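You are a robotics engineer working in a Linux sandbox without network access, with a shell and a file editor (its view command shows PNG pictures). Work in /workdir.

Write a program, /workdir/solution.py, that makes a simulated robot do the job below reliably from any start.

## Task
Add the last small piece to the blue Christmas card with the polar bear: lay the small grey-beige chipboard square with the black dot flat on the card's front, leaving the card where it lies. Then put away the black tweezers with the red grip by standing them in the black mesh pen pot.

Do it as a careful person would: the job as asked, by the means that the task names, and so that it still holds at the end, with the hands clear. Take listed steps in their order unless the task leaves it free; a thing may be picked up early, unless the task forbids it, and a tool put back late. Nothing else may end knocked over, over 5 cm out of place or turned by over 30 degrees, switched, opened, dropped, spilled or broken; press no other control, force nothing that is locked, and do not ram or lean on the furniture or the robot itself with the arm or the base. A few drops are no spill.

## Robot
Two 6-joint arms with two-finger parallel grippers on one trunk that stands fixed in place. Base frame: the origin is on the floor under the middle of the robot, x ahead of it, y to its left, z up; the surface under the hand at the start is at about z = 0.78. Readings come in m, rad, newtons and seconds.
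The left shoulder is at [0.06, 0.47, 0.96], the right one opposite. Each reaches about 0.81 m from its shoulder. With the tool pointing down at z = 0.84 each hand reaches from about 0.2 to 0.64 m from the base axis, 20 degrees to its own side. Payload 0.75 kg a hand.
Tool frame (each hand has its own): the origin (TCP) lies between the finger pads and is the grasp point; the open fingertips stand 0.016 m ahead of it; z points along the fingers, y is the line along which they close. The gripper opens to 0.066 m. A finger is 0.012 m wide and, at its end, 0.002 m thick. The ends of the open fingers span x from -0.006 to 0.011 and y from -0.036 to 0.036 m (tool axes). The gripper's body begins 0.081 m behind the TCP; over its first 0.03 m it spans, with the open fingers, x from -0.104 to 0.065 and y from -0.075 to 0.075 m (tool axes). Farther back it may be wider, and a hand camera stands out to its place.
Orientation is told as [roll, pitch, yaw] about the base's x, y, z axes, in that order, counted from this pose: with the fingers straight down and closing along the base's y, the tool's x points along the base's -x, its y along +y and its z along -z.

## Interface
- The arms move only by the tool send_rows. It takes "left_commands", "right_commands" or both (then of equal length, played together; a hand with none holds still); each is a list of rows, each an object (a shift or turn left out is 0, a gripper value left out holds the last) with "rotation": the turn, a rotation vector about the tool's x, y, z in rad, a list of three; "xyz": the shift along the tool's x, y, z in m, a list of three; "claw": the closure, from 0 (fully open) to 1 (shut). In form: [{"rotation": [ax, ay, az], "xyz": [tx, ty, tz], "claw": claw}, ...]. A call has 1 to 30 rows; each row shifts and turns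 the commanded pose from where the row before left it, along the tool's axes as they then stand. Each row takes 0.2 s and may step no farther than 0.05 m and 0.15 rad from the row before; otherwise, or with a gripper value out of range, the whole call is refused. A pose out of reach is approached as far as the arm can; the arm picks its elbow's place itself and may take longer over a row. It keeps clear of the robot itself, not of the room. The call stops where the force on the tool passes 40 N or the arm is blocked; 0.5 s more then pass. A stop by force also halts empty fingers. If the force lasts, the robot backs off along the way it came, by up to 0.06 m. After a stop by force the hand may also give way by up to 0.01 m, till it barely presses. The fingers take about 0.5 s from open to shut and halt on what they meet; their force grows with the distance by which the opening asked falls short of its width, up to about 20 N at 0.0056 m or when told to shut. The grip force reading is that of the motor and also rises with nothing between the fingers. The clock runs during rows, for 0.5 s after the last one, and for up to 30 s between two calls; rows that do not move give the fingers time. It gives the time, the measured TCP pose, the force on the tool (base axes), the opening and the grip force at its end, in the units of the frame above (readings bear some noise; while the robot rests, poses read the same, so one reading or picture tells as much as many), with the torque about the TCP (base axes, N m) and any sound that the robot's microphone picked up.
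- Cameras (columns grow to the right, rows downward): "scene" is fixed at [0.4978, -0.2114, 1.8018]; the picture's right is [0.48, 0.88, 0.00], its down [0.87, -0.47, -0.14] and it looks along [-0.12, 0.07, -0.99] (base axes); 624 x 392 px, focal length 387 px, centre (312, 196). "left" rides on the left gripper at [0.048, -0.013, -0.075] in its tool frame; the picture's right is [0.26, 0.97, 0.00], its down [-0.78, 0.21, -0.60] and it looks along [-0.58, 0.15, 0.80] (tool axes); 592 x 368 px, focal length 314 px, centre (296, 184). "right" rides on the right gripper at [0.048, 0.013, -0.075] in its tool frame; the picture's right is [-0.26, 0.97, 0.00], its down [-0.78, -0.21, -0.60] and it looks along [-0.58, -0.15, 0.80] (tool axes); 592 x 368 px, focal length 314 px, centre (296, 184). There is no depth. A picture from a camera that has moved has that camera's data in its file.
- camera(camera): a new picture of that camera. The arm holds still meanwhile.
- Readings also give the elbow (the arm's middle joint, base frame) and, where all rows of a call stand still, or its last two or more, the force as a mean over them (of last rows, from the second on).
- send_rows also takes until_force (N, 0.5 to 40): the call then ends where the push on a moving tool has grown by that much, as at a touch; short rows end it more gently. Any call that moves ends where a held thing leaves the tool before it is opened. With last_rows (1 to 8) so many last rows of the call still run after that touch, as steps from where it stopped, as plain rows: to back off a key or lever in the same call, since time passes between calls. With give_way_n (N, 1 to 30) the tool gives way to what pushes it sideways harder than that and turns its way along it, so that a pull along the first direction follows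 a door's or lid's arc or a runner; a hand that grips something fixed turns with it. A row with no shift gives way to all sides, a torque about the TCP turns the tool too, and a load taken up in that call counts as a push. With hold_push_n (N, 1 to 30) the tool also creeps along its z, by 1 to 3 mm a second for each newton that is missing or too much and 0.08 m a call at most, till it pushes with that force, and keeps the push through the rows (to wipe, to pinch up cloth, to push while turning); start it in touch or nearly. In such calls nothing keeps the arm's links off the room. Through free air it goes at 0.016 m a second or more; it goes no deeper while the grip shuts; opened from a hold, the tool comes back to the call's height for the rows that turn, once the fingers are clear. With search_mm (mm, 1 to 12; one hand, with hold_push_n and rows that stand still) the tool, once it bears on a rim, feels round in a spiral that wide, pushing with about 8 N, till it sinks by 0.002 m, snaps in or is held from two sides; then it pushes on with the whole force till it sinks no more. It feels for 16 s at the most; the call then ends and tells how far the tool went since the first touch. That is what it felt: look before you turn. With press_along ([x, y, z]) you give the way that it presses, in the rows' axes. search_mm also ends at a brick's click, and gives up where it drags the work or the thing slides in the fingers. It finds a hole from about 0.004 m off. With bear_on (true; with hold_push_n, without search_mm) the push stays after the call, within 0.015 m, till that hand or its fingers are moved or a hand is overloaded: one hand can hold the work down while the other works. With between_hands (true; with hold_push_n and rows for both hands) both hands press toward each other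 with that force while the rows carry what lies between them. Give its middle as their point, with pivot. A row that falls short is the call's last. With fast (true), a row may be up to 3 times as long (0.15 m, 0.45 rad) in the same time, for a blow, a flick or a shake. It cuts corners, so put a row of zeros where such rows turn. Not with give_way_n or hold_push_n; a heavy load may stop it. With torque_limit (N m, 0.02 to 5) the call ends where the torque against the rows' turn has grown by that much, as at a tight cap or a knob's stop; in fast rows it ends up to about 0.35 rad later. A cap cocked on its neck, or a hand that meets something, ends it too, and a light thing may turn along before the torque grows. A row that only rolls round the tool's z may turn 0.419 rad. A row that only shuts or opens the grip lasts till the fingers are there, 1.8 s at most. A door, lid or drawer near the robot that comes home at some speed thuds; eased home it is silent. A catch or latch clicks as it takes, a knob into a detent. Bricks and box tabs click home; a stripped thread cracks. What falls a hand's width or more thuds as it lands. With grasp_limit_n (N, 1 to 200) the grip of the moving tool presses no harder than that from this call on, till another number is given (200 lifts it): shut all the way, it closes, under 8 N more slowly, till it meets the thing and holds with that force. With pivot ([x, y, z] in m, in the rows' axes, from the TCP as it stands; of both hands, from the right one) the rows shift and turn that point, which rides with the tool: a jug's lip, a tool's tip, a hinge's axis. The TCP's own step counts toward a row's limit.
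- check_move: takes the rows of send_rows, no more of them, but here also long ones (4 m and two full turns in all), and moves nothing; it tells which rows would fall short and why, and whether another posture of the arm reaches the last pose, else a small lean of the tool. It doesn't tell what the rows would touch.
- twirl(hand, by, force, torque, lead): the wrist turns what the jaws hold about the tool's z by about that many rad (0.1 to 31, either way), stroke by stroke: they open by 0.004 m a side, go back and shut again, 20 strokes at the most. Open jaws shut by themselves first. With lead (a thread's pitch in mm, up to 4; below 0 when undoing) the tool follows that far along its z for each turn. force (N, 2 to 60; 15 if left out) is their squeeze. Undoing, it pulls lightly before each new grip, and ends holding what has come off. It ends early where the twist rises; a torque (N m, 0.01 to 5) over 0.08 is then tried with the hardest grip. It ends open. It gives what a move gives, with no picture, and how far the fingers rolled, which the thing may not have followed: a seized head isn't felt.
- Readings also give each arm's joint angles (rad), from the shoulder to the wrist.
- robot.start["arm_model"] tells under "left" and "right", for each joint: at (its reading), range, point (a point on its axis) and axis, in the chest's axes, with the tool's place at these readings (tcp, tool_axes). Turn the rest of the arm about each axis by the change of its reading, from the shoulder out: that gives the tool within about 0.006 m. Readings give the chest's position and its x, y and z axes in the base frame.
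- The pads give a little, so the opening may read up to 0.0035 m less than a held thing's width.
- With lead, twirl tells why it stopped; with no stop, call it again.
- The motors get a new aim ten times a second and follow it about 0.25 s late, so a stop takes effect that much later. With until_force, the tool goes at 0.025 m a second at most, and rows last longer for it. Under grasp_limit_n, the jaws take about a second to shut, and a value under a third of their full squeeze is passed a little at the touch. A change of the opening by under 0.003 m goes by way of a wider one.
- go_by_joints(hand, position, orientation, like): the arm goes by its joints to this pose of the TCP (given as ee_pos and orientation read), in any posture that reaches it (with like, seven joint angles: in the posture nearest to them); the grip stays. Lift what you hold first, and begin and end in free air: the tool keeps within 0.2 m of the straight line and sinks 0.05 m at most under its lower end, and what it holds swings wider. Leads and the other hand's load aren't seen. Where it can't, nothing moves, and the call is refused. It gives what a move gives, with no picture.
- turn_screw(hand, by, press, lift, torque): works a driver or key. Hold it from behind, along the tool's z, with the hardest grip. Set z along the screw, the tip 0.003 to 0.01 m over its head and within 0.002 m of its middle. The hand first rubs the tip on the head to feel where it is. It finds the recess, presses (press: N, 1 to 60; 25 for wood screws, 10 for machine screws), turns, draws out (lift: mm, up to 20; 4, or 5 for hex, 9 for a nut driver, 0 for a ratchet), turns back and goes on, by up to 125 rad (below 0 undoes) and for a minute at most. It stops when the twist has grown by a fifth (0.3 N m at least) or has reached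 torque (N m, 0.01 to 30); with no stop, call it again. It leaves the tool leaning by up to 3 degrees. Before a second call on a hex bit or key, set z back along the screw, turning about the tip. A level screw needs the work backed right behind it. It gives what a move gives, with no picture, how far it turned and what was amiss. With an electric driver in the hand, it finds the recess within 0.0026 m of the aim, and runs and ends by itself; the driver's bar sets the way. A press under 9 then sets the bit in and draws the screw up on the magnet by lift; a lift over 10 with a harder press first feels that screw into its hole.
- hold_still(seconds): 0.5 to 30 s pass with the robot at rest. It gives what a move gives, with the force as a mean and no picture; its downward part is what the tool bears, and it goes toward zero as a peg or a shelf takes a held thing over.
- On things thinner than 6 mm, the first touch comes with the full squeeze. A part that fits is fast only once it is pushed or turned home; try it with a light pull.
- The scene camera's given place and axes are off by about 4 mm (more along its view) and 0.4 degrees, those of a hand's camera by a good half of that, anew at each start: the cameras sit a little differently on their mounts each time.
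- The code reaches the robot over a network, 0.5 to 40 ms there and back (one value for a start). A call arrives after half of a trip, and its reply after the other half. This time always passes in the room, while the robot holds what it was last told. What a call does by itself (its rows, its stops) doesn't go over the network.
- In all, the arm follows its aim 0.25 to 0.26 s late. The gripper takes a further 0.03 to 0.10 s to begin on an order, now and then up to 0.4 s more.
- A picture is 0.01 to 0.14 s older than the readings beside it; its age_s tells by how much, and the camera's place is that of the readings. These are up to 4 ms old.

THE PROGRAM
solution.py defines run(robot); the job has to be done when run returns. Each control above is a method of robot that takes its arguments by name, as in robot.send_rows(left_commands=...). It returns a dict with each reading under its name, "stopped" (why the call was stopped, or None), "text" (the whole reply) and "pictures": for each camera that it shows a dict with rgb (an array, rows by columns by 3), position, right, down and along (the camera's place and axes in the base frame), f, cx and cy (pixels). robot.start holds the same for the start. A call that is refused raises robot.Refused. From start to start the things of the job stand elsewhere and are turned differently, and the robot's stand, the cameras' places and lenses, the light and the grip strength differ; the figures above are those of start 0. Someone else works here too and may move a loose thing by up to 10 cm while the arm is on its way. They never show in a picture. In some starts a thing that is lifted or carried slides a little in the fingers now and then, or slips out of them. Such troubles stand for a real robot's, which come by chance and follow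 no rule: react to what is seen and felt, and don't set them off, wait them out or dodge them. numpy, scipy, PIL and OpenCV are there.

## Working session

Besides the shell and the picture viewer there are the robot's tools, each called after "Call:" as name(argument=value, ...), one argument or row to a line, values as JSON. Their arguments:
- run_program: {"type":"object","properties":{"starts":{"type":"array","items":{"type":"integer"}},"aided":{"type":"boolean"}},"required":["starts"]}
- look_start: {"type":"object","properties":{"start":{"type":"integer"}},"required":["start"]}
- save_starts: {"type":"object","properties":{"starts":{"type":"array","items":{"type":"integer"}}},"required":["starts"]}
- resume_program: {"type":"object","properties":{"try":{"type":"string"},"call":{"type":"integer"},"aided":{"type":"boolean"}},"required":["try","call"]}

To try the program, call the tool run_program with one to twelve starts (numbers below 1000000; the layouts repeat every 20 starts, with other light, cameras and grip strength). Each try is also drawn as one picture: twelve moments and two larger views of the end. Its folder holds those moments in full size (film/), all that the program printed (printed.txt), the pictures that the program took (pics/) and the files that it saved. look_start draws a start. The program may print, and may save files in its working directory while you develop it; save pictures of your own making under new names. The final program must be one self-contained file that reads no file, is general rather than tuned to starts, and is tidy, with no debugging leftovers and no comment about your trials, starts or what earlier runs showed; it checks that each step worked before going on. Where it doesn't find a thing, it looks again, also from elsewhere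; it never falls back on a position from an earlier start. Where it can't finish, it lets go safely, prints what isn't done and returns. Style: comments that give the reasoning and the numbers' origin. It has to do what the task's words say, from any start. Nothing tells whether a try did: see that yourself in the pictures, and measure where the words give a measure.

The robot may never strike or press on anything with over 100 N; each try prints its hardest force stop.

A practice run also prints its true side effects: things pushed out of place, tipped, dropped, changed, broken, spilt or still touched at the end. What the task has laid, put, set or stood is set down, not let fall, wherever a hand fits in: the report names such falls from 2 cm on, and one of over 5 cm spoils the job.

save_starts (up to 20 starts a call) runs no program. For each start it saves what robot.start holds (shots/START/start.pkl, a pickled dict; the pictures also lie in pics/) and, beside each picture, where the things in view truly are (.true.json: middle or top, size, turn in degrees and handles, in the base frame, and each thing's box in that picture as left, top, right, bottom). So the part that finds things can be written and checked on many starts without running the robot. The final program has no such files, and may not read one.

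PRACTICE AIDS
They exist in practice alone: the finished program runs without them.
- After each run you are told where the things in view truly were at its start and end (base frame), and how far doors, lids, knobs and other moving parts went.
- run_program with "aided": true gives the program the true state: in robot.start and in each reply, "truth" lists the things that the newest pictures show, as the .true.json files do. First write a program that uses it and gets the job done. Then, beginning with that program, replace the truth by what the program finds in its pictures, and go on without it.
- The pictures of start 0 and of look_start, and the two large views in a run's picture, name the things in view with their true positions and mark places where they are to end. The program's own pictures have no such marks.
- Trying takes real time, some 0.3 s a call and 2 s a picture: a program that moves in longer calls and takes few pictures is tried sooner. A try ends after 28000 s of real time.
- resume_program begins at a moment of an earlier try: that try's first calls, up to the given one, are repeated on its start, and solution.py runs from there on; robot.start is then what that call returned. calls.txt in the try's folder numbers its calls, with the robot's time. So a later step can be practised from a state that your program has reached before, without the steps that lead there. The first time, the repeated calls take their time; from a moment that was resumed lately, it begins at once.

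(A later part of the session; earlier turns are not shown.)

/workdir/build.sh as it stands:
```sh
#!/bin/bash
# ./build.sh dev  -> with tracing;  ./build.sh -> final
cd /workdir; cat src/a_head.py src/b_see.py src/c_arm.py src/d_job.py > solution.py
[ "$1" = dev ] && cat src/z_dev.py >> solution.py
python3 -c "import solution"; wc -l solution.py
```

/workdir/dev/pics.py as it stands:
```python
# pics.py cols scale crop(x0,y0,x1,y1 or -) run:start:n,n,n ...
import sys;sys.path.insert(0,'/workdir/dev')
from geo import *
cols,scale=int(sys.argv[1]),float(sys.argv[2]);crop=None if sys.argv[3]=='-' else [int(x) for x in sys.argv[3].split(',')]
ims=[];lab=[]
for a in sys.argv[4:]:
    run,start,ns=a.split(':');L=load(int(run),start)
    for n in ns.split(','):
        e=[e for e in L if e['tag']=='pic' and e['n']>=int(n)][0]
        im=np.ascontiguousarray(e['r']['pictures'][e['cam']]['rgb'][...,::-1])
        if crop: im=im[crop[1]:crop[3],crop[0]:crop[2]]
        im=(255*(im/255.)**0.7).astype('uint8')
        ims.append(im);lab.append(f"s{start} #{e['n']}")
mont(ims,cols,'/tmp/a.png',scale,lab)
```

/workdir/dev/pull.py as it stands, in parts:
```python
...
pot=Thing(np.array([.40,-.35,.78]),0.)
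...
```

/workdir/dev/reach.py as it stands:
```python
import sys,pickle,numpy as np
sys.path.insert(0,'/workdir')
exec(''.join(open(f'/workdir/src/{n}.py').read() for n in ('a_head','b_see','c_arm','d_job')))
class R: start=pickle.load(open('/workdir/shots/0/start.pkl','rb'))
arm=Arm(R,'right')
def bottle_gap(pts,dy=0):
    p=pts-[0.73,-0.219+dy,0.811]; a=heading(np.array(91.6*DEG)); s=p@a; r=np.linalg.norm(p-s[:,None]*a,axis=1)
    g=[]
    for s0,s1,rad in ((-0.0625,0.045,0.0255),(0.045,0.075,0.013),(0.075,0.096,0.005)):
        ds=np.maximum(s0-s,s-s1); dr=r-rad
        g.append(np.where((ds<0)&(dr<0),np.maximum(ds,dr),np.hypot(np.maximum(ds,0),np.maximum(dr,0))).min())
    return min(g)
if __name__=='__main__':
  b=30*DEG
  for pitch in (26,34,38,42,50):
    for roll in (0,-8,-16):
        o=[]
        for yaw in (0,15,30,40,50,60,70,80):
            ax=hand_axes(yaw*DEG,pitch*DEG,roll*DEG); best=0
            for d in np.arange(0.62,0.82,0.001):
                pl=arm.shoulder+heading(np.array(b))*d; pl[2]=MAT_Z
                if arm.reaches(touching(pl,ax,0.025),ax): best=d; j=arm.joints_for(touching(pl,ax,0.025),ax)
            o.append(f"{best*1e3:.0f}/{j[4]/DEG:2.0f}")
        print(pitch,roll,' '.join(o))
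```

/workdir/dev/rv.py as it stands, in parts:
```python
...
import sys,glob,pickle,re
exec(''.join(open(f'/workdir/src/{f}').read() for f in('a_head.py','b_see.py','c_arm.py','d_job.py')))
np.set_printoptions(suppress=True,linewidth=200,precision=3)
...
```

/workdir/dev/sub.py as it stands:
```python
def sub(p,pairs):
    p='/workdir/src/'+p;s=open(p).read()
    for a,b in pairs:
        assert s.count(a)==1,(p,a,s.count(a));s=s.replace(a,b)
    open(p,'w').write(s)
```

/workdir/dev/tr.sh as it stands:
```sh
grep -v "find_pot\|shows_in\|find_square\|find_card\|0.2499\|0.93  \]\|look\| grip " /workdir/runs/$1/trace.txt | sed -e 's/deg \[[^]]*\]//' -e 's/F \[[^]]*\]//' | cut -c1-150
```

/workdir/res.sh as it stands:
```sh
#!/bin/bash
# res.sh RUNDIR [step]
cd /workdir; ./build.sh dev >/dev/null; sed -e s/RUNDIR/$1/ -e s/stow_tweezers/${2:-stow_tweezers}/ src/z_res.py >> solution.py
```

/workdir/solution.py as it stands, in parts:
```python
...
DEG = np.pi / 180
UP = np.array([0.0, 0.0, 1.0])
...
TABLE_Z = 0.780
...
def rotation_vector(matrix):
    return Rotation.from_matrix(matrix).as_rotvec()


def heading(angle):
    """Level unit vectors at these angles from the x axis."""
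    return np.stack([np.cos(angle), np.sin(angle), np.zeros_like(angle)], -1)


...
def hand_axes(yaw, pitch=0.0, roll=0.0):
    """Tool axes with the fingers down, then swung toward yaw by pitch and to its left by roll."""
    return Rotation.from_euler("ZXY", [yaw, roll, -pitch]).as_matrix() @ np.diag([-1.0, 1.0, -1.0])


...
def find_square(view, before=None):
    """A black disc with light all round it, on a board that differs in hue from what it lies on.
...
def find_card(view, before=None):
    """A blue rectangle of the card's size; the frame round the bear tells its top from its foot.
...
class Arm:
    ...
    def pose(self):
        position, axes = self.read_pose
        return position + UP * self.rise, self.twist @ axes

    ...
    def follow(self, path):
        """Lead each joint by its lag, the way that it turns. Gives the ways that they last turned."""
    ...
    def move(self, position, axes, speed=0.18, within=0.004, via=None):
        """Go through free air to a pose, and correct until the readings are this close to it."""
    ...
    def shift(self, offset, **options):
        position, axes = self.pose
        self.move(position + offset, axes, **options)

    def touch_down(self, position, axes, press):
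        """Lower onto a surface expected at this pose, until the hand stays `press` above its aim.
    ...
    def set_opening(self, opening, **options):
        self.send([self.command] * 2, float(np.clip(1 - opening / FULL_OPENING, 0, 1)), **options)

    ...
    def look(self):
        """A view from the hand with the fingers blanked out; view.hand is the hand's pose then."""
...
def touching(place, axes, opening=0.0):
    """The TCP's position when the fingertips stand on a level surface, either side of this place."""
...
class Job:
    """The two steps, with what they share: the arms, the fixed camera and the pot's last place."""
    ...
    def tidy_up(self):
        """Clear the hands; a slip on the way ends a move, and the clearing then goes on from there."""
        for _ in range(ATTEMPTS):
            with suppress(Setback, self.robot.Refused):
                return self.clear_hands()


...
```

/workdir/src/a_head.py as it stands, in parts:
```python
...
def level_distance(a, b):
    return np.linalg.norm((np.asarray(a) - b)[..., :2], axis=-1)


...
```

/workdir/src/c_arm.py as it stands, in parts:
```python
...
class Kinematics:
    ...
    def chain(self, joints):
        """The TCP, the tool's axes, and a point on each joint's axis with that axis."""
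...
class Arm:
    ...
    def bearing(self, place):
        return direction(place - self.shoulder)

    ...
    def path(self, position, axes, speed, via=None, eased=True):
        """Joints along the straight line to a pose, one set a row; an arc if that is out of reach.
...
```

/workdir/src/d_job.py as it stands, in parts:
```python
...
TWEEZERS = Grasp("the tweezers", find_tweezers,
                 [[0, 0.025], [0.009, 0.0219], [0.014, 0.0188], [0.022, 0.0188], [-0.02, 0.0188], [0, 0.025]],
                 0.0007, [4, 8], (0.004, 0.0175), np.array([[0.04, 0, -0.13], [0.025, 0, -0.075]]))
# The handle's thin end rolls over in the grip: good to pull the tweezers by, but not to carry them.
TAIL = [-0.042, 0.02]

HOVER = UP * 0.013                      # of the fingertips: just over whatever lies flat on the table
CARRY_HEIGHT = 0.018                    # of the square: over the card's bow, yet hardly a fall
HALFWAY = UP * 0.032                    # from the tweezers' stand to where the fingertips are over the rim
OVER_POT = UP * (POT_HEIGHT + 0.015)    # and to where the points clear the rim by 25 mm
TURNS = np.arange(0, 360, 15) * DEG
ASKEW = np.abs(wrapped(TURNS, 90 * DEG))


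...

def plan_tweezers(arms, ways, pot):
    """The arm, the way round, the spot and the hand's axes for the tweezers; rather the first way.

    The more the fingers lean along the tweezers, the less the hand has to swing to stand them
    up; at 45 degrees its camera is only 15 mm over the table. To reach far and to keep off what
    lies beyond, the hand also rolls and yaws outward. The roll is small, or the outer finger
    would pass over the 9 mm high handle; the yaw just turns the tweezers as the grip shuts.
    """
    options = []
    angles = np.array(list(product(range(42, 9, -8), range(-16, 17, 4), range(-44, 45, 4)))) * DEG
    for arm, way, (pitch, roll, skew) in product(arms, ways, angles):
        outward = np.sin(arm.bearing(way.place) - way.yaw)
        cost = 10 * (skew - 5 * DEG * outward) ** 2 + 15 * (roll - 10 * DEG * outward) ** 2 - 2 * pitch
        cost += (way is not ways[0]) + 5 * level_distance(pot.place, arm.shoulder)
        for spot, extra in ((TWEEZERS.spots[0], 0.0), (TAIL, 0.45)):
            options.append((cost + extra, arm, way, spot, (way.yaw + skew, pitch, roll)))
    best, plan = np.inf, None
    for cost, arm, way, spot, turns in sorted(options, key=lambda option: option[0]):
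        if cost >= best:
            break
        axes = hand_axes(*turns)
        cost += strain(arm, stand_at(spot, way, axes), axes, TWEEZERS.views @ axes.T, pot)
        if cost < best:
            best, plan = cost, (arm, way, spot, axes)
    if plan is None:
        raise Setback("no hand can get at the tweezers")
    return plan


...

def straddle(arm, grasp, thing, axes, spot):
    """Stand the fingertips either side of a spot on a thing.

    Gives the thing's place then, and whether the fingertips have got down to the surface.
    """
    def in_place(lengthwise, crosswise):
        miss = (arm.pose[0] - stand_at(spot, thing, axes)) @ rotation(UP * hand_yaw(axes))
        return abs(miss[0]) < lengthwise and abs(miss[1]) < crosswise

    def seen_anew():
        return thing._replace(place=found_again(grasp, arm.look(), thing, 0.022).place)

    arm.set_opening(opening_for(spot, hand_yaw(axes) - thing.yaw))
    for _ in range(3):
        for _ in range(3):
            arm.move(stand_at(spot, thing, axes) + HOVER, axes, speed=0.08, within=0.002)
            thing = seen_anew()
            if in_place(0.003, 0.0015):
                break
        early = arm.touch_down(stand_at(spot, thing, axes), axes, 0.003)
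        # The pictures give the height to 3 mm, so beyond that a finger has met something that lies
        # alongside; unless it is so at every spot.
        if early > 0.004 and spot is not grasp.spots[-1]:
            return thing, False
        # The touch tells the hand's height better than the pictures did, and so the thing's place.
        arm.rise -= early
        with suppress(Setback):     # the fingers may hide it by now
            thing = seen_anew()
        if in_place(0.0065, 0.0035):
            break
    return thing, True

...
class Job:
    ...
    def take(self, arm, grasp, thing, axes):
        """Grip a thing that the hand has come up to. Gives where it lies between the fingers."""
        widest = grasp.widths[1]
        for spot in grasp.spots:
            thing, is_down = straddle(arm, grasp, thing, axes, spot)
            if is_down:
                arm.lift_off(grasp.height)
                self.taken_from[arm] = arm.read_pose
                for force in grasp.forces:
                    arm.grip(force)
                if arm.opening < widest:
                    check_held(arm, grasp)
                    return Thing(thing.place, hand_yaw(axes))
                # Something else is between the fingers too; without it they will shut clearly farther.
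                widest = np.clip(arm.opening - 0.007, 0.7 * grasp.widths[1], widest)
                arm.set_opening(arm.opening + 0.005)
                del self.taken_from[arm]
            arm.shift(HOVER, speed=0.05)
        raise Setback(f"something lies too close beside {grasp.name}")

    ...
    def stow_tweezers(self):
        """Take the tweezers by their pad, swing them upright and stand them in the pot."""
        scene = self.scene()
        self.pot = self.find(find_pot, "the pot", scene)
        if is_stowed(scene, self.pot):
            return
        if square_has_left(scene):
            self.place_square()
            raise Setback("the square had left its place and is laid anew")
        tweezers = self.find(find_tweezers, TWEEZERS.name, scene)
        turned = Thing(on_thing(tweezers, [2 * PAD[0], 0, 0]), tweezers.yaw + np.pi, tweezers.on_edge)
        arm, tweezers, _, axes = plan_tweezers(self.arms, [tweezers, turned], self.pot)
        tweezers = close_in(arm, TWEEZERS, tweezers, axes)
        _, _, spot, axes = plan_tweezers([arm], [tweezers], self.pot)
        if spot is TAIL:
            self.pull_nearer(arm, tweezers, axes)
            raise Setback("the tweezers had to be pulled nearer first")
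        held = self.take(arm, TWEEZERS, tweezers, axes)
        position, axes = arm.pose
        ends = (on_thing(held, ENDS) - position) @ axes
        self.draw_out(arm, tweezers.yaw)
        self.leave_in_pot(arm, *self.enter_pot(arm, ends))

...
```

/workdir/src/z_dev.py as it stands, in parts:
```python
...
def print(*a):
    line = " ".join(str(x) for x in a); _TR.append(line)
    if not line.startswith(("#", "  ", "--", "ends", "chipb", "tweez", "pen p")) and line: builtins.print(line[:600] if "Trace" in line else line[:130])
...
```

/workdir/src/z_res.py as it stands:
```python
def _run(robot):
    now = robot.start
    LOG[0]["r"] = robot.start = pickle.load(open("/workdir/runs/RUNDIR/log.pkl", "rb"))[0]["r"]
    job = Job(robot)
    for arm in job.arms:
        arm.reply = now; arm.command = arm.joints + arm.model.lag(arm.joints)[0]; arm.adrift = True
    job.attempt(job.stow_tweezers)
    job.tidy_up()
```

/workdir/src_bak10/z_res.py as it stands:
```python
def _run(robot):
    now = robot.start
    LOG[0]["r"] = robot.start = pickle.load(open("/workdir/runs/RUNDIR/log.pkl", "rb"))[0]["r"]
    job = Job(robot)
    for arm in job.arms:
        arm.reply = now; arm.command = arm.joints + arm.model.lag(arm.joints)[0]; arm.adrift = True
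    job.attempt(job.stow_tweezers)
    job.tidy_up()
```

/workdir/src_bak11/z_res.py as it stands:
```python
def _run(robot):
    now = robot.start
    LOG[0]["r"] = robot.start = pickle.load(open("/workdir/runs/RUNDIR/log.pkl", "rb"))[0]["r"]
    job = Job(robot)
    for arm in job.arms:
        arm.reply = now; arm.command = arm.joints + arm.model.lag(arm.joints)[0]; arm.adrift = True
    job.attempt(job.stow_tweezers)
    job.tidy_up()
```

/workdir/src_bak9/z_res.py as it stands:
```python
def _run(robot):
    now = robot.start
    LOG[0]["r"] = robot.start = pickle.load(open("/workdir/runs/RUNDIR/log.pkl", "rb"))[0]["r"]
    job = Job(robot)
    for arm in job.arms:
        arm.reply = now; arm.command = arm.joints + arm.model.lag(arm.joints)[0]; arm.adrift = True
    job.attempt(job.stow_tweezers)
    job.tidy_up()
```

```bash
cd /workdir && python dev/reach.py; cat > /tmp/t.py <<'EOF'
import sys;sys.path.insert(0,'/workdir/dev')
from reach import *
np.set_printoptions(suppress=True,precision=3)
print(arm.model.points,arm.model.tcp,arm.model.limits)
for e in (0.1,0.2,0.3,0.4,0.45,0.52,0.6,0.72,0.95):
    p=arm.model.chain(np.array([0,0,e,0,0,0.]))[2];print(e,np.linalg.norm(p[4]-p[1]))
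EOF
python /tmp/t.py; grep -n "find_tweezers\|Setback" runs/068_start207/trace.txt | head; python dev/pics.py 1 2.2 - 68:207:76
```

```text
26 0 671/62 681/58 685/57 683/57 679/59 671/62 662/66 650/70
26 -8 655/67 673/62 684/57 688/56 689/56 686/57 681/59 672/62
26 -16 639/73 663/65 682/58 692/55 698/53 700/52 699/53 694/55
34 0 693/55 706/49 711/47 709/48 703/51 693/55 680/60 664/66
34 -8 678/61 698/53 710/48 714/47 713/47 707/49 698/53 686/59
34 -16 661/66 688/56 708/49 717/45 721/44 720/44 715/47 706/51
38 0 702/51 717/44 722/42 720/43 713/46 702/51 687/57 669/63
38 -8 687/57 709/48 721/42 724/41 722/42 716/46 705/50 690/56
38 -16 671/62 699/52 720/44 727/39 730/38 728/40 721/43 710/49
42 0 709/47 726/39 732/36 729/37 722/41 709/47 693/54 673/61
42 -8 695/53 719/43 732/37 734/35 731/37 723/42 710/47 693/55
42 -16 680/59 710/47 730/38 737/34 739/33 735/36 726/41 712/47
50 0 722/41 742/29 748/24 745/26 736/32 722/41 702/49 679/59
50 -8 709/46 735/34 748/25 750/24 745/28 734/35 718/43 697/52
50 -16 695/52 727/38 747/26 752/22 752/23 745/29 732/37 714/46
[[ 0.06  -0.47   0.912]
 [ 0.06  -0.47   0.96 ]
 [ 0.119 -0.47   1.26 ]
 [ 0.12  -0.47   1.46 ]
 [ 0.12  -0.47   1.56 ]
 [ 0.12  -0.47   1.665]] [ 0.12 -0.47  1.76] [[-3.024  3.024]
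 [-1.785  1.192]
 [ 0.52   3.077]
 [-3.024  3.024]
 [ 0.15   2.03 ]
 [-3.024  3.024]]
0.1 0.605192212712801
0.2 0.6058823612797145
0.3 0.6050583713070883
0.4 0.6027223027872936
0.45 0.6009889168144467
0.52 0.5979315652800203
0.6 0.5935410567570948
0.72 0.5851778300802798
0.95 0.5632948438014265
31:Setback: stopped in row 10 (left hand): the held thing left the tool; the commanded pose is now the measured one
84:    find_tweezers [ 695.7 -132.8  786. ] y76.0
88:    find_tweezers [ 695.7 -132.8  786. ] y76.0
92:    find_tweezers [ 689.2 -146.   786. ] y76.0
95:    find_tweezers [702.7 -52.6 786. ] y78.0
96:Setback: the hand does not see the tweezers at the same place as before
100:    find_tweezers [708.  -40.2 786. ] y82.0
104:    find_tweezers [708.  -40.2 786. ] y82.0
105:Setback: no hand can get at the tweezers
107:    find_tweezers [707.8 -40.6 786. ] y80.0
```

View /tmp/a.png

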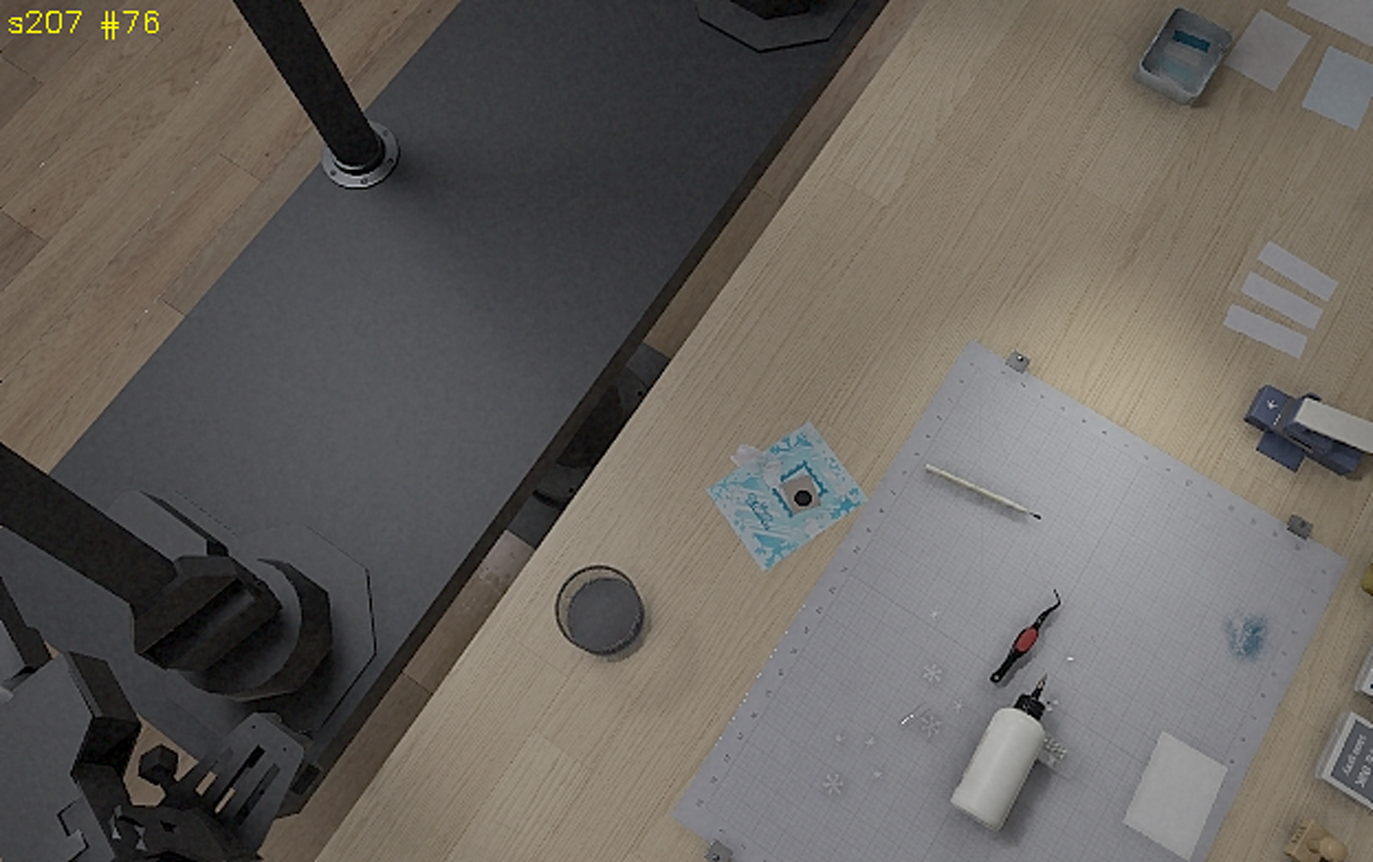

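```bash
cd /workdir && cat > src/z_lean.py <<'EOF'
def _run(robot):
    job = Job(robot); job.tidy_up(); arm = job.arms[0]
    scene = job.scene(); print(find_square(scene), find_card(scene))
    place = np.array([0.40, 0.36, TABLE_Z]); place = arm.shoulder + heading(np.array(-14 * DEG)) * 0.56; place[2] = TABLE_Z
    yaw = -14 * DEG
    arm.set_opening(0.02)
    for pitch, roll in ((30, 0), (40, 0), (46, 0), (50, 0), (54, 0), (58, 0), (62, 0), (66, 0), (42, 12), (46, 12), (50, 12), (54, 12), (58, 12)):
        axes = hand_axes(yaw, pitch * DEG, roll * DEG)
        p = touching(place, axes, 0.02)
        try:
            arm.move(p + UP * 0.05, axes, within=0.01)
            for up in (0.03, 0.02, 0.01, 0.0, -0.01):
                try:
                    e = arm.touch_down(p + UP * up, axes, 0.004); print("pitch", pitch, roll, "touch", round((e + up) * 1e3, 1)); break
                except Setback as why:
                    if "no surface" not in str(why): raise
            arm.look()
            arm.shift(UP * 0.04, within=0.01)
        except Setback as why: print(pitch, why)
    job.tidy_up()
EOF
./build.sh dev; cat src/z_lean.py >> solution.py; python dev/pics.py 1 1.5 - 68:223:1
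```

```text
1504 solution.py
```

Call:
run_program(
  starts=[223],
  aided=true,
)

```text
start 223: the program ran to its end; ended at 214 s after 130 calls; force stops 0; side effects: none; picture: runs/069_start223/film.png
truly, at the start (base frame, m): chipboard square middle [0.383, 0.049, 0.781], turned -1.0 degrees; tweezers middle [0.688, -0.189, 0.791], turned -99.0 degrees; pen pot middle [0.321, -0.287, 0.829], turned -111.0 degrees; card front middle [0.388, -0.069, 0.782], turned to -0.0 degrees (shut 0.0, open 172.0); ribbon bow middle [0.419, -0.066, 0.786], turned to -0.0 degrees (shut -4.0, open 60.0); ribbon bow middle [0.446, -0.051, 0.783], turned to -4.5 degrees (shut -9.0, open 60.0); wax pick middle [0.587, 0.013, 0.79], turned 99.0 degrees
truly, at the end (base frame, m): chipboard square middle [0.383, 0.049, 0.781], turned -1.0 degrees; tweezers middle [0.688, -0.189, 0.791], turned -99.0 degrees; pen pot middle [0.321, -0.287, 0.829], turned -111.0 degrees; card offcut middle [0.525, 0.594, 0.784], turned -95.0 degrees; card offcut middle [0.525, 0.618, 0.784], turned -91.0 degrees; scrap tray middle [0.525, 0.63, 0.792], turned -90.0 degrees; card offcut middle [0.525, 0.642, 0.784], turned -87.0 degrees; card offcut middle [0.525, 0.666, 0.784], turned -83.0 degrees
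truly, parts that move: card front turns from 0 (shut) to 172 (open) degrees: -0 at the start, -0 to -0 on the way, -0 at the end; ribbon bow turns from -4 (shut) to 60 (open) degrees: -0 at the start, -0 to -0 on the way, -0 at the end; ribbon bow turns from -9 (shut) to 60 (open) degrees: -4.5 at the start, -4.5 to -4.5 on the way, -4.5 at the end; punch lever turns from 0 (shut) to 16 (open) degrees: -0 at the start, -0 to -0 on the way, -0 at the end; ribbon bow turns from -9 (shut) to 60 (open) degrees: -4.5 at the start, -4.5 to -4.5 on the way, -4.5 at the end; embosser crank turns from 0 (shut) to 1080 (open) degrees: 0 at the start, 0 to 0 on the way, 0 at the end
Thing(place=array([0.3775, 0.0552, 0.78  ]), yaw=np.float64(6.1945438607454815), on_edge=False) Thing(place=array([ 0.384, -0.064,
pitch 30 0 touch -3.5
40 the left hand cannot reach [0.599 0.335 0.824]
46 the left hand cannot reach [0.598 0.336 0.849]
50 the left hand cannot reach [0.597 0.336 0.849]
54 the left hand cannot reach [0.596 0.336 0.848]
58 the left hand cannot reach [0.595 0.337 0.848]
62 the left hand cannot reach [0.594 0.337 0.847]
66 the left hand cannot reach [0.593 0.337 0.847]
pitch 42 12 touch 24.1
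pitch 46 12 touch 1.2
pitch 50 12 touch 1.7
pitch 54 12 touch 1.9
pitch 58 12 touch 2.0
```

```bash
cd /workdir && sed -i 's/\* 0.56; place/* 0.735; place/; s/for pitch, roll in .*/for pitch, roll in ((46, 0), (50, 0), (54, 0), (50, 16), (54, 16), (58, 16), (62, 16), (66, 16), (50, -16), (54, -16), (58, -16), (62, -16), (66, -16)):/' src/z_lean.py; ./build.sh dev; cat src/z_lean.py >> solution.py
```

```text
1504 solution.py
```

Call:
run_program(
  starts=[223],
  aided=true,
)

```text
start 223: the program ran to its end; ended at 500 s after 204 calls; force stops 0; side effects: none; picture: runs/070_start223/film.png
truly, at the start (base frame, m): chipboard square middle [0.383, 0.049, 0.781], turned -1.0 degrees; tweezers middle [0.688, -0.189, 0.791], turned -99.0 degrees; pen pot middle [0.321, -0.287, 0.829], turned -111.0 degrees; card front middle [0.388, -0.069, 0.782], turned to -0.0 degrees (shut 0.0, open 172.0); ribbon bow middle [0.419, -0.066, 0.786], turned to -0.0 degrees (shut -4.0, open 60.0); ribbon bow middle [0.446, -0.051, 0.783], turned to -4.5 degrees (shut -9.0, open 60.0); wax pick middle [0.587, 0.013, 0.79], turned 99.0 degrees
truly, at the end (base frame, m): chipboard square middle [0.383, 0.049, 0.781], turned -1.0 degrees; tweezers middle [0.688, -0.189, 0.791], turned -99.0 degrees; pen pot middle [0.321, -0.287, 0.829], turned -111.0 degrees; card offcut middle [0.525, 0.594, 0.784], turned -95.0 degrees; card offcut middle [0.525, 0.618, 0.784], turned -91.0 degrees; scrap tray middle [0.525, 0.63, 0.792], turned -90.0 degrees; card offcut middle [0.525, 0.642, 0.784], turned -87.0 degrees; card offcut middle [0.525, 0.666, 0.784], turned -83.0 degrees
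truly, parts that move: card front turns from 0 (shut) to 172 (open) degrees: -0 at the start, -0 to -0 on the way, -0 at the end; ribbon bow turns from -4 (shut) to 60 (open) degrees: -0 at the start, -0 to -0 on the way, -0 at the end; ribbon bow turns from -9 (shut) to 60 (open) degrees: -4.5 at the start, -4.5 to -4.5 on the way, -4.5 at the end; punch lever turns from 0 (shut) to 16 (open) degrees: -0 at the start, -0 to -0 on the way, -0 at the end; spray bottle trigger turns from 0 (shut) to 20 (open) degrees: -0 at the start, -0 to -0 on the way, -0 at the end
Thing(place=array([0.3775, 0.0551, 0.78  ]), yaw=np.float64(6.194393379702704), on_edge=False) Thing(place=array([ 0.384, -0.064, 
pitch 46 0 touch -5.4
pitch 50 0 touch -5.5
pitch 54 0 touch -3.7
pitch 50 16 touch 23.5
pitch 54 16 touch 10.4
pitch 58 16 touch 30.6
pitch 62 16 touch 32.6
pitch 66 16 touch 29.7
pitch 50 -16 touch -5.8
pitch 54 -16 touch 11.4
pitch 58 -16 touch 24.4
pitch 62 -16 touch 29.6
pitch 66 -16 touch 11.0
```

```bash
cd /workdir && cat > src/z_lean.py <<'EOF'
def _run(robot):
    job = Job(robot); job.tidy_up(); arm = job.arms[0]
    yaw = -12 * DEG
    place = arm.shoulder + heading(np.array(yaw)) * 0.725; place[2] = TABLE_Z
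    arm.set_opening(0.02)
    for pitch, roll in ((46, 0), (50, 0), (46, 14), (50, 14), (54, 14), (58, 14), (62, 14), (66, 14), (46, 0), (46, -14), (50, -14), (54, -14), (58, -14), (62, -14), (66, -14)):
        axes = hand_axes(yaw, pitch * DEG, roll * DEG)
        p = touching(place, axes, 0.02)
        try:
            arm.move(p + UP * 0.03, axes, within=0.01); o = []
            for d in (0.008, 0.014, 0.02):
                arm.follow(arm.path(p - UP * d, axes, 0.02)); o.append(round(float(arm.pose[0][2] - p[2]) * 1e3, 1))
            print(pitch, roll, o, (rotation_vector(arm.pose[1] @ axes.T) / DEG).round(1))
            arm.shift(UP * 0.03, within=0.01)
        except Setback as why: print(pitch, why)
    job.tidy_up()
EOF
./build.sh dev; cat src/z_lean.py >> solution.py
```

```text
1504 solution.py
```

Call:
run_program(
  starts=[223],
  aided=true,
)

```text
start 223: the program ran to its end; ended at 283 s after 90 calls; force stops 0; side effects: none; picture: runs/071_start223/film.png
truly, at the start (base frame, m): chipboard square middle [0.383, 0.049, 0.781], turned -1.0 degrees; tweezers middle [0.688, -0.189, 0.791], turned -99.0 degrees; pen pot middle [0.321, -0.287, 0.829], turned -111.0 degrees; card front middle [0.388, -0.069, 0.782], turned to -0.0 degrees (shut 0.0, open 172.0); ribbon bow middle [0.419, -0.066, 0.786], turned to -0.0 degrees (shut -4.0, open 60.0); ribbon bow middle [0.446, -0.051, 0.783], turned to -4.5 degrees (shut -9.0, open 60.0); wax pick middle [0.587, 0.013, 0.79], turned 99.0 degrees
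truly, at the end (base frame, m): chipboard square middle [0.383, 0.049, 0.781], turned -1.0 degrees; tweezers middle [0.688, -0.189, 0.791], turned -99.0 degrees; pen pot middle [0.321, -0.287, 0.829], turned -111.0 degrees; card offcut middle [0.525, 0.594, 0.784], turned -95.0 degrees; card offcut middle [0.525, 0.618, 0.784], turned -91.0 degrees; scrap tray middle [0.525, 0.63, 0.792], turned -90.0 degrees; card offcut middle [0.525, 0.642, 0.784], turned -87.0 degrees; card offcut middle [0.525, 0.666, 0.784], turned -83.0 degrees
truly, parts that move: card front turns from 0 (shut) to 172 (open) degrees: -0 at the start, -0 to -0 on the way, -0 at the end; ribbon bow turns from -4 (shut) to 60 (open) degrees: -0 at the start, -0 to -0 on the way, -0 at the end; ribbon bow turns from -9 (shut) to 60 (open) degrees: -4.5 at the start, -4.5 to -4.5 on the way, -4.5 at the end; punch lever turns from 0 (shut) to 16 (open) degrees: -0 at the start, -0 to -0 on the way, -0 at the end
46 0 [-4.8, -5.2, -5.1] [-0.4 -1.2 -0.2]
50 0 [-5.1, -5.3, -5.7] [-0.7 -1.4  0.3]
46 14 [-3.7, -3.6, -3.9] [-0.1 -1.4 -0.2]
50 14 [-3.6, -3.7, -3.8] [-0.2 -1.7  0.1]
54 14 [-2.8, -3.2, -3.0] [-0.6 -1.7  0.3]
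58 14 [-0.9, -0.9, -0.7] [-0.4 -1.9 -0.3]
62 14 [3.3, 4.6, 6.1] [-0.5 -2.3 -0.5]
66 14 [12.2, 14.4, 15.2] [-0.5 -3.1  0. ]
46 0 [-4.9, -5.2, -5.2] [-0.1 -1.5 -0.3]
46 -14 [-5.9, -6.1, -6.4] [-0.5 -1.4 -0. ]
50 -14 [-5.7, -5.8, -5.7] [-0.5 -1.7 -0.1]
54 -14 [-3.7, -4.4, -4.7] [-0.5 -2.  -0.4]
58 -14 [-1.7, -2.1, -2.3] [-0.2 -2.  -0.5]
62 -14 [-0.3, -0.5, -0.2] [-0.1 -2.4 -0. ]
66 -14 [3.0, 3.3, 5.2] [-2.  -2.1  0.1]
```

```bash
cd /workdir && cat dev/pull.py; cat > /tmp/e.py <<'EOF'
import sys;sys.path.insert(0,'/workdir/dev')
from sub import sub
sub('d_job.py',[('''TAIL = [-0.042, 0.02]
''','''TAIL = [-0.042, 0.02]
# Where and how far leaning (degrees) the fingers may stand at the tweezers, and at what extra cost.
STANCES = [(spot, pitch, cost) for spot, cost in ((TWEEZERS.spots[0], 0.0), (TAIL, 0.45))
           for pitch in (42, 34, 26, 18, 10)]
# This reaches 13 mm farther, with the camera too low to judge distances; at 60 it meets the table.
FARTHEST_STANCE = (TAIL, 50, 1.1)
# The fixed camera may be 2 cm off, so what seems just out of reach is still worth a look from here.
LOOKING_STANCE = ([-0.09, 0.02], 42, 10.0)
'''),('''def plan_tweezers(arms, ways, pot):''','''def plan_tweezers(arms, ways, stances, pot):'''),
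('''    The more the fingers lean along the tweezers, the less the hand has to swing to stand them
    up; at 45 degrees its camera is only 15 mm over the table. To reach far and to keep off what
    lies beyond, the hand also rolls and yaws outward. The roll is small, or the outer finger
    would pass over the 9 mm high handle; the yaw just turns the tweezers as the grip shuts.
''','''    The more the fingers lean along the tweezers, the less the hand has to swing to stand them up.
    To reach far and to keep off what lies beyond, the hand also rolls and yaws outward. The roll
    is small, or the outer finger would pass over the 9 mm high handle; the yaw just turns the
    tweezers as the grip shuts.
'''),('''    angles = np.array(list(product(range(42, 9, -8), range(-16, 17, 4), range(-44, 45, 4)))) * DEG
    for arm, way, (pitch, roll, skew) in product(arms, ways, angles):
        outward = np.sin(arm.bearing(way.place) - way.yaw)
        cost = 10 * (skew - 5 * DEG * outward) ** 2 + 15 * (roll - 10 * DEG * outward) ** 2 - 2 * pitch
        cost += (way is not ways[0]) + 5 * level_distance(pot.place, arm.shoulder)
        for spot, extra in ((TWEEZERS.spots[0], 0.0), (TAIL, 0.45)):
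            options.append((cost + extra, arm, way, spot, (way.yaw + skew, pitch, roll)))
''','''    rolls, skews = np.arange(-16, 17, 4) * DEG, np.arange(-44, 45, 4) * DEG
    for arm, way, (spot, pitch, extra) in product(arms, ways, stances):
        outward = np.sin(arm.bearing(way.place) - way.yaw)
        extra += (way is not ways[0]) + 5 * level_distance(pot.place, arm.shoulder) - 2 * pitch * DEG
        for roll, skew in product(rolls, skews):
            cost = 10 * (skew - 5 * DEG * outward) ** 2 + 15 * (roll - 10 * DEG * outward) ** 2
            options.append((cost + extra, arm, way, spot, (way.yaw + skew, pitch * DEG, roll)))
'''),('''        arm, tweezers, _, axes = plan_tweezers(self.arms, [tweezers, turned], self.pot)
''','''        arm, tweezers, _, axes = plan_tweezers(self.arms, [tweezers, turned], [*STANCES, LOOKING_STANCE],
                                               self.pot)
'''),('plan_tweezers([arm], [tweezers], self.pot)','plan_tweezers([arm], [tweezers], [*STANCES, FARTHEST_STANCE], self.pot)'),
('def straddle(arm, grasp, thing, axes, spot):','def straddle(arm, grasp, thing, axes, spot, doubt):'),
('''    Gives the thing's place then, and whether the fingertips have got down to the surface.
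''','''    Gives the thing's place then, and whether they have got down to the surface: if they stop short
    of it by more than the doubt about its height, a finger has met something that lies alongside.
'''),
('''        # The pictures give the height to 3 mm, so beyond that a finger has met something that lies
        # alongside; unless it is so at every spot.
        if early > 0.004 and spot is not grasp.spots[-1]:
''','''        if early > doubt:
'''),('''        for spot in grasp.spots:
            thing, is_down = straddle(arm, grasp, thing, axes, spot)
''','''        for failures, spot in enumerate(grasp.spots):
            # The pictures mostly give the height to 4 mm; each spot that fails speaks against them.
            thing, is_down = straddle(arm, grasp, thing, axes, spot, 0.0045 + 0.0015 * failures)
''')])
EOF
python /tmp/e.py
```

```text
import sys; sys.path.insert(0,'/workdir/dev')
from reach import *
pot=Thing(np.array([.40,-.35,.78]),0.)
def show(th,dy=0):
    try: a,w,g,ax=plan_tweezers([arm],[th],pot)
    except Setback: return 'none',None,None,None
    e=Rotation.from_matrix(ax@np.diag([-1.,1,-1])).as_euler('ZXY')/DEG;p=stand_at(g,w,ax)
    m=max([d for d in range(-9,60) if a.reaches(p-UP*.006+heading(a.bearing(p))*d*.001,ax)])
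    gap=bottle_gap(hand_points(p,ax,opening_for(g,hand_yaw(ax)-th.yaw)),dy)
    return f"{'TAIL' if g is TAIL else 'pad '} skew{e[0]-th.yaw/DEG:4.0f} roll{e[1]:4.0f} pitch{-e[2]:3.0f} margin{m:3d} gap{gap*1e3:4.0f}",g,p,ax
for x,y,yaw,dy in ((.688,-.189,81,0),(.688,-.139,81,.05),(.687,-.12,83,0),(.687,-.112,84,0),(.706,-.127,85,0),(.697,-.104,86,0),(.687,-.094,84,0),(.702,-.093,83,0),(.687,-.07,83,.05),(.70,-.075,83,.05),(.706,-.049,86,.05)):
    pad=np.array([x,y,.786])-0.009*heading(np.array(yaw*DEG)); th=Thing(pad,(yaw-4)*DEG)
    s,g,p,ax=show(th,dy); print(x,y,s,end='')
    if g is TAIL:
        for side in (0,0.02):
            off=TAIL[0]*heading(np.array(th.yaw))-side*heading(arm.bearing(pad))
            hy=hand_yaw(ax); t2=Thing(pad+TAIL[0]*heading(np.array(th.yaw))+off-TAIL[0]*heading(hy),hy)
            print(f"\n      side {side} gap {bottle_gap(hand_points(p+off,ax,.017),dy)*1e3:.0f} ->",t2.place[:2].round(3),show(t2,dy)[0],end='')
    print()
```

```bash
cd /workdir && cat > /tmp/e.py <<'EOF'
import sys;sys.path.insert(0,'/workdir/dev')
from sub import sub
sub('d_job.py',[('def plan_tweezers(arms, ways, stances, pot):','def plan_tweezers(arms, ways, pot, last_resort):'),
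('product(arms, ways, stances)','product(arms, ways, [*STANCES, last_resort])'),
('''[tweezers, turned], [*STANCES, LOOKING_STANCE],
                                               self.pot)''','[tweezers, turned], self.pot, LOOKING_STANCE)'),
('[*STANCES, FARTHEST_STANCE], self.pot)','self.pot, FARTHEST_STANCE)')])
EOF
python /tmp/e.py; sed -i 's/plan_tweezers(\[arm\],\[th\],pot)/plan_tweezers([arm],[th],pot,FARTHEST_STANCE)/; s/(.706,-.049,86,.05))/(.699,-.047,86,.05),(.706,-.049,86,.05),(.712,-.106,86,0),(.712,-.056,86,.05),(.715,-.045,86,.05))/; s/for side in (0,0.02)/for side in (0.02,)/' dev/pull.py; python dev/pull.py; grep -B2 find_pot runs/068_start207/trace.txt | cut -c1-100 | grep "^#" | head -5; grep -n camera runs/068_start207/calls.txt | tail -14 | head -6
```

```text
0.688 -0.189 pad  skew  -8 roll  -8 pitch 42 margin 17 gap   0
0.688 -0.139 pad  skew  -8 roll -12 pitch 42 margin 10 gap   2
0.687 -0.12 pad  skew -12 roll -12 pitch 42 margin  6 gap   7
0.687 -0.112 pad  skew  -8 roll -16 pitch 42 margin  4 gap  11
0.706 -0.127 TAIL skew -12 roll -12 pitch 42 margin  8 gap  -8
      side 0.02 gap 20 -> [ 0.689 -0.189] pad  skew  -4 roll  -8 pitch 42 margin 18 gap  -2
0.697 -0.104 TAIL skew -12 roll -12 pitch 42 margin  7 gap   0
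      side 0.02 gap 26 -> [ 0.682 -0.166] pad  skew  -4 roll  -8 pitch 42 margin 17 gap   5
0.687 -0.094 TAIL skew  -8 roll -12 pitch 42 margin 12 gap  11
      side 0.02 gap 39 -> [ 0.667 -0.156] pad  skew  -4 roll  -8 pitch 42 margin 24 gap  21
0.702 -0.093 TAIL skew -12 roll -12 pitch 42 margin  5 gap  -1
      side 0.02 gap 26 -> [ 0.684 -0.156] pad  skew  -4 roll  -8 pitch 42 margin 16 gap   8
0.687 -0.07 TAIL skew  -8 roll -12 pitch 42 margin  5 gap  12
      side 0.02 gap 41 -> [ 0.667 -0.132] pad  skew  -4 roll  -8 pitch 42 margin 18 gap  20
0.7 -0.075 TAIL skew -12 roll -16 pitch 42 margin  7 gap   0
      side 0.02 gap 30 -> [ 0.682 -0.138] pad  skew  -4 roll  -8 pitch 42 margin 11 gap   6
0.699 -0.047 TAIL skew -16 roll -16 pitch 50 margin  3 gap   0
      side 0.02 gap 26 -> [ 0.687 -0.112] pad  skew  -8 roll -12 pitch 42 margin  7 gap   4
0.706 -0.049 TAIL skew -20 roll -16 pitch 50 margin  2 gap  -4
      side 0.02 gap 19 -> [ 0.697 -0.115] pad  skew  -8 roll -12 pitch 42 margin  3 gap  -2
0.712 -0.106 TAIL skew -16 roll -16 pitch 42 margin  7 gap -11
      side 0.02 gap 13 -> [ 0.699 -0.169] pad  skew  -8 roll  -8 pitch 42 margin 12 gap  -8
0.712 -0.056 TAIL skew -24 roll -16 pitch 50 margin  4 gap  -9
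      side 0.02 gap 14 -> [ 0.705 -0.123] TAIL skew  -4 roll  -4 pitch 42 margin 22 gap   8
0.715 -0.045 none
#66(1) t105.2 l move to [0.3439 0.0117 0.93  ] err [ 0.1 -0.4  3.3] deg [-0.2  0.1 -0.1] F [9.2, -15
#67(1) t110.2 l move to [0.2501 0.5199 1.0999] err [ 0.   0.  -2.7] deg [-0.5  0.2 -0.3] F [-6.4, -4
#74(1) t123.1 r move to [ 0.5982 -0.2672  0.93  ] err [0.8 2.8 1.6] deg [ 0.  -0.4  0.3] F [18.4, 4.
#75(1) t128.2 r move to [ 0.2499 -0.5201  1.0999] err [-2.5 -0.1 -0.3] deg [ 0.2  0.3 -0.2] F [2.2, 
68:68 110.2 s camera
71:71 119.3 s camera
73:73 121.1 s camera
76:76 128.3 s camera
77:77 133.7 s camera
78:78 140.1 s camera
```

```bash
cd /workdir && grep -n "Setback\|0.2499\|0.2501" runs/046_start170/trace.txt | cut -c1-90 | head -8; ./res.sh 068_start207
```

```text
2:#1(1) t5.3 l move to [0.2501 0.5198 1.1   ] err [-0.1  2.6 -0.6] deg [-0.2  0.3  0. ] F 
3:#2(1) t9.8 r move to [ 0.2499 -0.5202  1.1   ] err [-0.5 -1.1 -0.2] deg [ 0.2  0.2 -0. ]
41:#30(1) t50.8 l move to [0.2501 0.5198 1.1   ] err [-0.1  0.5  2.2] deg [-0.3 -0.1 -0.2]
60:Setback: the hand does not see the tweezers at the same place as before
62:#45(1) t86.6 r move to [ 0.2499 -0.5202  1.1   ] err [-1.9 -0.8 -0.1] deg [ 0.1 -0.1 -0
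69:Setback: no hand can get at the tweezers
75:Setback: no hand can get at the tweezers
81:Setback: no hand can get at the tweezers
```

Call:
resume_program(
  try="068_start207",
  call=75,
  aided=true,
)

```text
start 207: the program ran to its end; ended at 455 s after 120 calls; force stops 0; side effects: none; picture: runs/072_start207/film.png
truly, at the start (base frame, m): chipboard square middle [0.41, 0.149, 0.781], turned -99.0 degrees; tweezers middle [0.688, -0.139, 0.791], turned -99.0 degrees; pen pot middle [0.324, -0.271, 0.829], turned -122.0 degrees; ribbon bow middle [0.355, -0.04, 0.783], turned to -4.5 degrees (shut -9.0, open 60.0); ribbon bow middle [0.385, -0.04, 0.786], turned to -0.0 degrees (shut -4.0, open 60.0); card front middle [0.413, -0.053, 0.782], turned to -0.0 degrees (shut 0.0, open 172.0); wax pick middle [0.587, 0.063, 0.79], turned 99.0 degrees
truly, at the end (base frame, m): chipboard square middle [0.425, -0.046, 0.785], turned -127.0 degrees; tweezers middle [0.719, -0.047, 0.794], turned -112.0 degrees; pen pot middle [0.324, -0.271, 0.829], turned -122.0 degrees; card offcut middle [0.525, 0.644, 0.784], turned -95.0 degrees; card offcut middle [0.525, 0.668, 0.784], turned -91.0 degrees; scrap tray middle [0.525, 0.68, 0.792], turned -90.0 degrees
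truly, parts that move: ribbon bow turns from -9 (shut) to 60 (open) degrees: -4.5 at the start, -4.5 to -4.5 on the way, -4.5 at the end; ribbon bow turns from -4 (shut) to 60 (open) degrees: -0 at the start, -4 to -0 on the way, -3.9 at the end; card front turns from 0 (shut) to 172 (open) degrees: -0 at the start, -0 to -0 on the way, -0 at the end; tweezer grip turns from 0 (shut) to 4 (open) degrees: -0 at the start, -0 to -0 on the way, -0 at the end; sequin box lid turns from 0 (shut) to 150 (open) degrees: -0 at the start, -0 to -0 on the way, -0 at the end; ribbon bow turns from -9 (shut) to 60 (open) degrees: -4.4 at the start, -4.5 to -4.4 on the way, -4.5 at the end; ribbon bow turns from -4 (shut) to 60 (open) degrees: -3.3 at the start, -4 to -3.3 on the way, -4 at the end; ribbon bow turns from -9 (shut) to 60 (open) degrees: -4.5 at the start, -4.5 to -4.5 on the way, -4.5 at the end
Setback: the fingers have missed the tweezers' tail
Setback: the fingers have missed the tweezers' tail
Setback: no hand can get at the tweezers
Setback: no hand can get at the tweezers
Setback: no hand can get at the tweezers
Setback: no hand can get at the tweezers
Setback: no hand can get at the tweezers
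Setback: no hand can get at the tweezers
Setback: no hand can get at the tweezers
Setback: no hand can get at the tweezers
```

```bash
cd /workdir && sh dev/tr.sh 072_start207 | head -44; python dev/pics.py 2 1.2 - 72:207:4,6,22,24
```

```text
chipboar[0.425, -0.046, 0.785] y-127.0 t1 tweezers[0.699, -0.047, 0.79] y-94.0 t0 pen pot[0.324, -0.271, 0.829] y-122.0 t0
    find_tweezers [707.8 -40.6 786. ] y80.0
    find_tweezers [707.8 -40.6 786. ] y80.0
#3(1) t140.2 r move to [ 0.64   -0.144   0.8758] err [-0.1 -0.4  0.3]   w66.0/0.0  
    find_tweezers [701.4 -53.6 786. ] y80.0
#5(1) t142.9 r move to [ 0.6595 -0.1158  0.8461] err [-2.4  0.8 -2.9]   w66.0/0.0  
    find_tweezers [702.1 -51.6 786. ] y80.0
#6(0) t142.9 r level twist [ 0.9  2.2 -1.6] rise -0.5 w66.0/0.0  
    find_tweezers [700.4 -54.4 786. ] y78.0
#7(1) t145.2 r set_opening  w26.0/0.0  
#8(1) t149.8 r move to [ 0.6854 -0.0999  0.8205] err [-1.7 -1.7 -1.7]   w26.0/0.0  
#10(2) t154.8 r touch_down to [ 0.6854 -0.0999  0.8075] err [-0.4  0.2 -0.2]   w26.0/0.0  
#11(1) t156.6 r set_opening  w1.8/17.2  tweezers[0.709, -0.044, 0.796] y-112.0 t79
#12(1) t157.5 r set_opening  w1.8/17.1  
Setback: the fingers have missed the tweezers' tail
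#13(1) t158.4 r set_opening  w1.8/17.1  
#14(1) t160.4 r set_opening  w19.8/0.1  tweezers[0.714, -0.046, 0.794] y-115.0 t90
#15(1) t162.5 r move to [ 0.6841 -0.0991  0.8103] err [-2.4 -1.7 -2. ]   w19.8/0.0  
#16(1) t163.6 r set_opening  w31.8/0.0  
#17(1) t167.3 r move to [ 0.6812 -0.1005  0.833 ] err [-0.1  0.1 -1.5]   w31.8/0.1  
#20(1) t178.4 r set_opening  w65.8/0.1  
    find_tweezers [725.8 -41.  786. ] y66.0
    find_tweezers [725.8 -41.  786. ] y66.0
#23(1) t189.8 r move to [ 0.6513 -0.1374  0.8764] err [ 0.3 -1.5 -1.1]   w65.8/0.0  
    find_tweezers [718.7 -50.7 786. ] y66.0
#27(3) t196.9 r move to [ 0.6732 -0.1087  0.8458] err [-0.5 -0.1  1.8]   w65.8/0.0  
    find_tweezers [718.9 -48.7 786. ] y66.0
#28(0) t196.9 r level twist [-0.1  0.5  0.6] rise 0.4 w65.8/0.0  
    find_tweezers [718.2 -48.2 786. ] y66.0
#29(1) t202.1 r set_opening  w26.7/0.1  
#31(2) t207.2 r move to [ 0.6933 -0.0894  0.821 ] err [-1.6  0.6 -2.7]   w24.8/0.1  
#33(2) t211.9 r touch_down to [ 0.6933 -0.0894  0.808 ] err [0.8 0.4 3.5]   w24.8/0.0  
#34(1) t213.6 r set_opening  w0.0/10.5  tweezers[0.717, -0.046, 0.794] y-111.0 t90
#35(1) t214.5 r set_opening  w0.0/10.8  tweezers[0.717, -0.046, 0.794] y-111.0 t89
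Setback: the fingers have missed the tweezers' tail
#36(1) t215.4 r set_opening  w0.0/10.4  
#37(1) t216.6 r set_opening  w20.0/0.1  tweezers[0.719, -0.048, 0.794] y-110.0 t90
#41(4) t224.1 r move to [ 0.6946 -0.0879  0.816 ] err [ 0.5 -0.5 -1.2]   w20.0/0.0  tweezers[0.719, -0.047, 0.794] y-112.0 t90
#42(1) t226.0 r set_opening  w32.0/0.0  
#44(2) t232.4 r move to [ 0.6945 -0.0874  0.8398] err [-1.4  0.1 -0.2]   w32.0/0.0  
#47(1) t244.0 r set_opening  w66.0/0.0  
    find_tweezers [730.3 -39.3 786. ] y70.0
    find_tweezers [730.3 -39.3 786. ] y70.0
#50(1) t255.2 r move to [ 0.6521 -0.1352  0.8758] err [-1.3 -0.8 -2.5]   w66.0/0.1  
```

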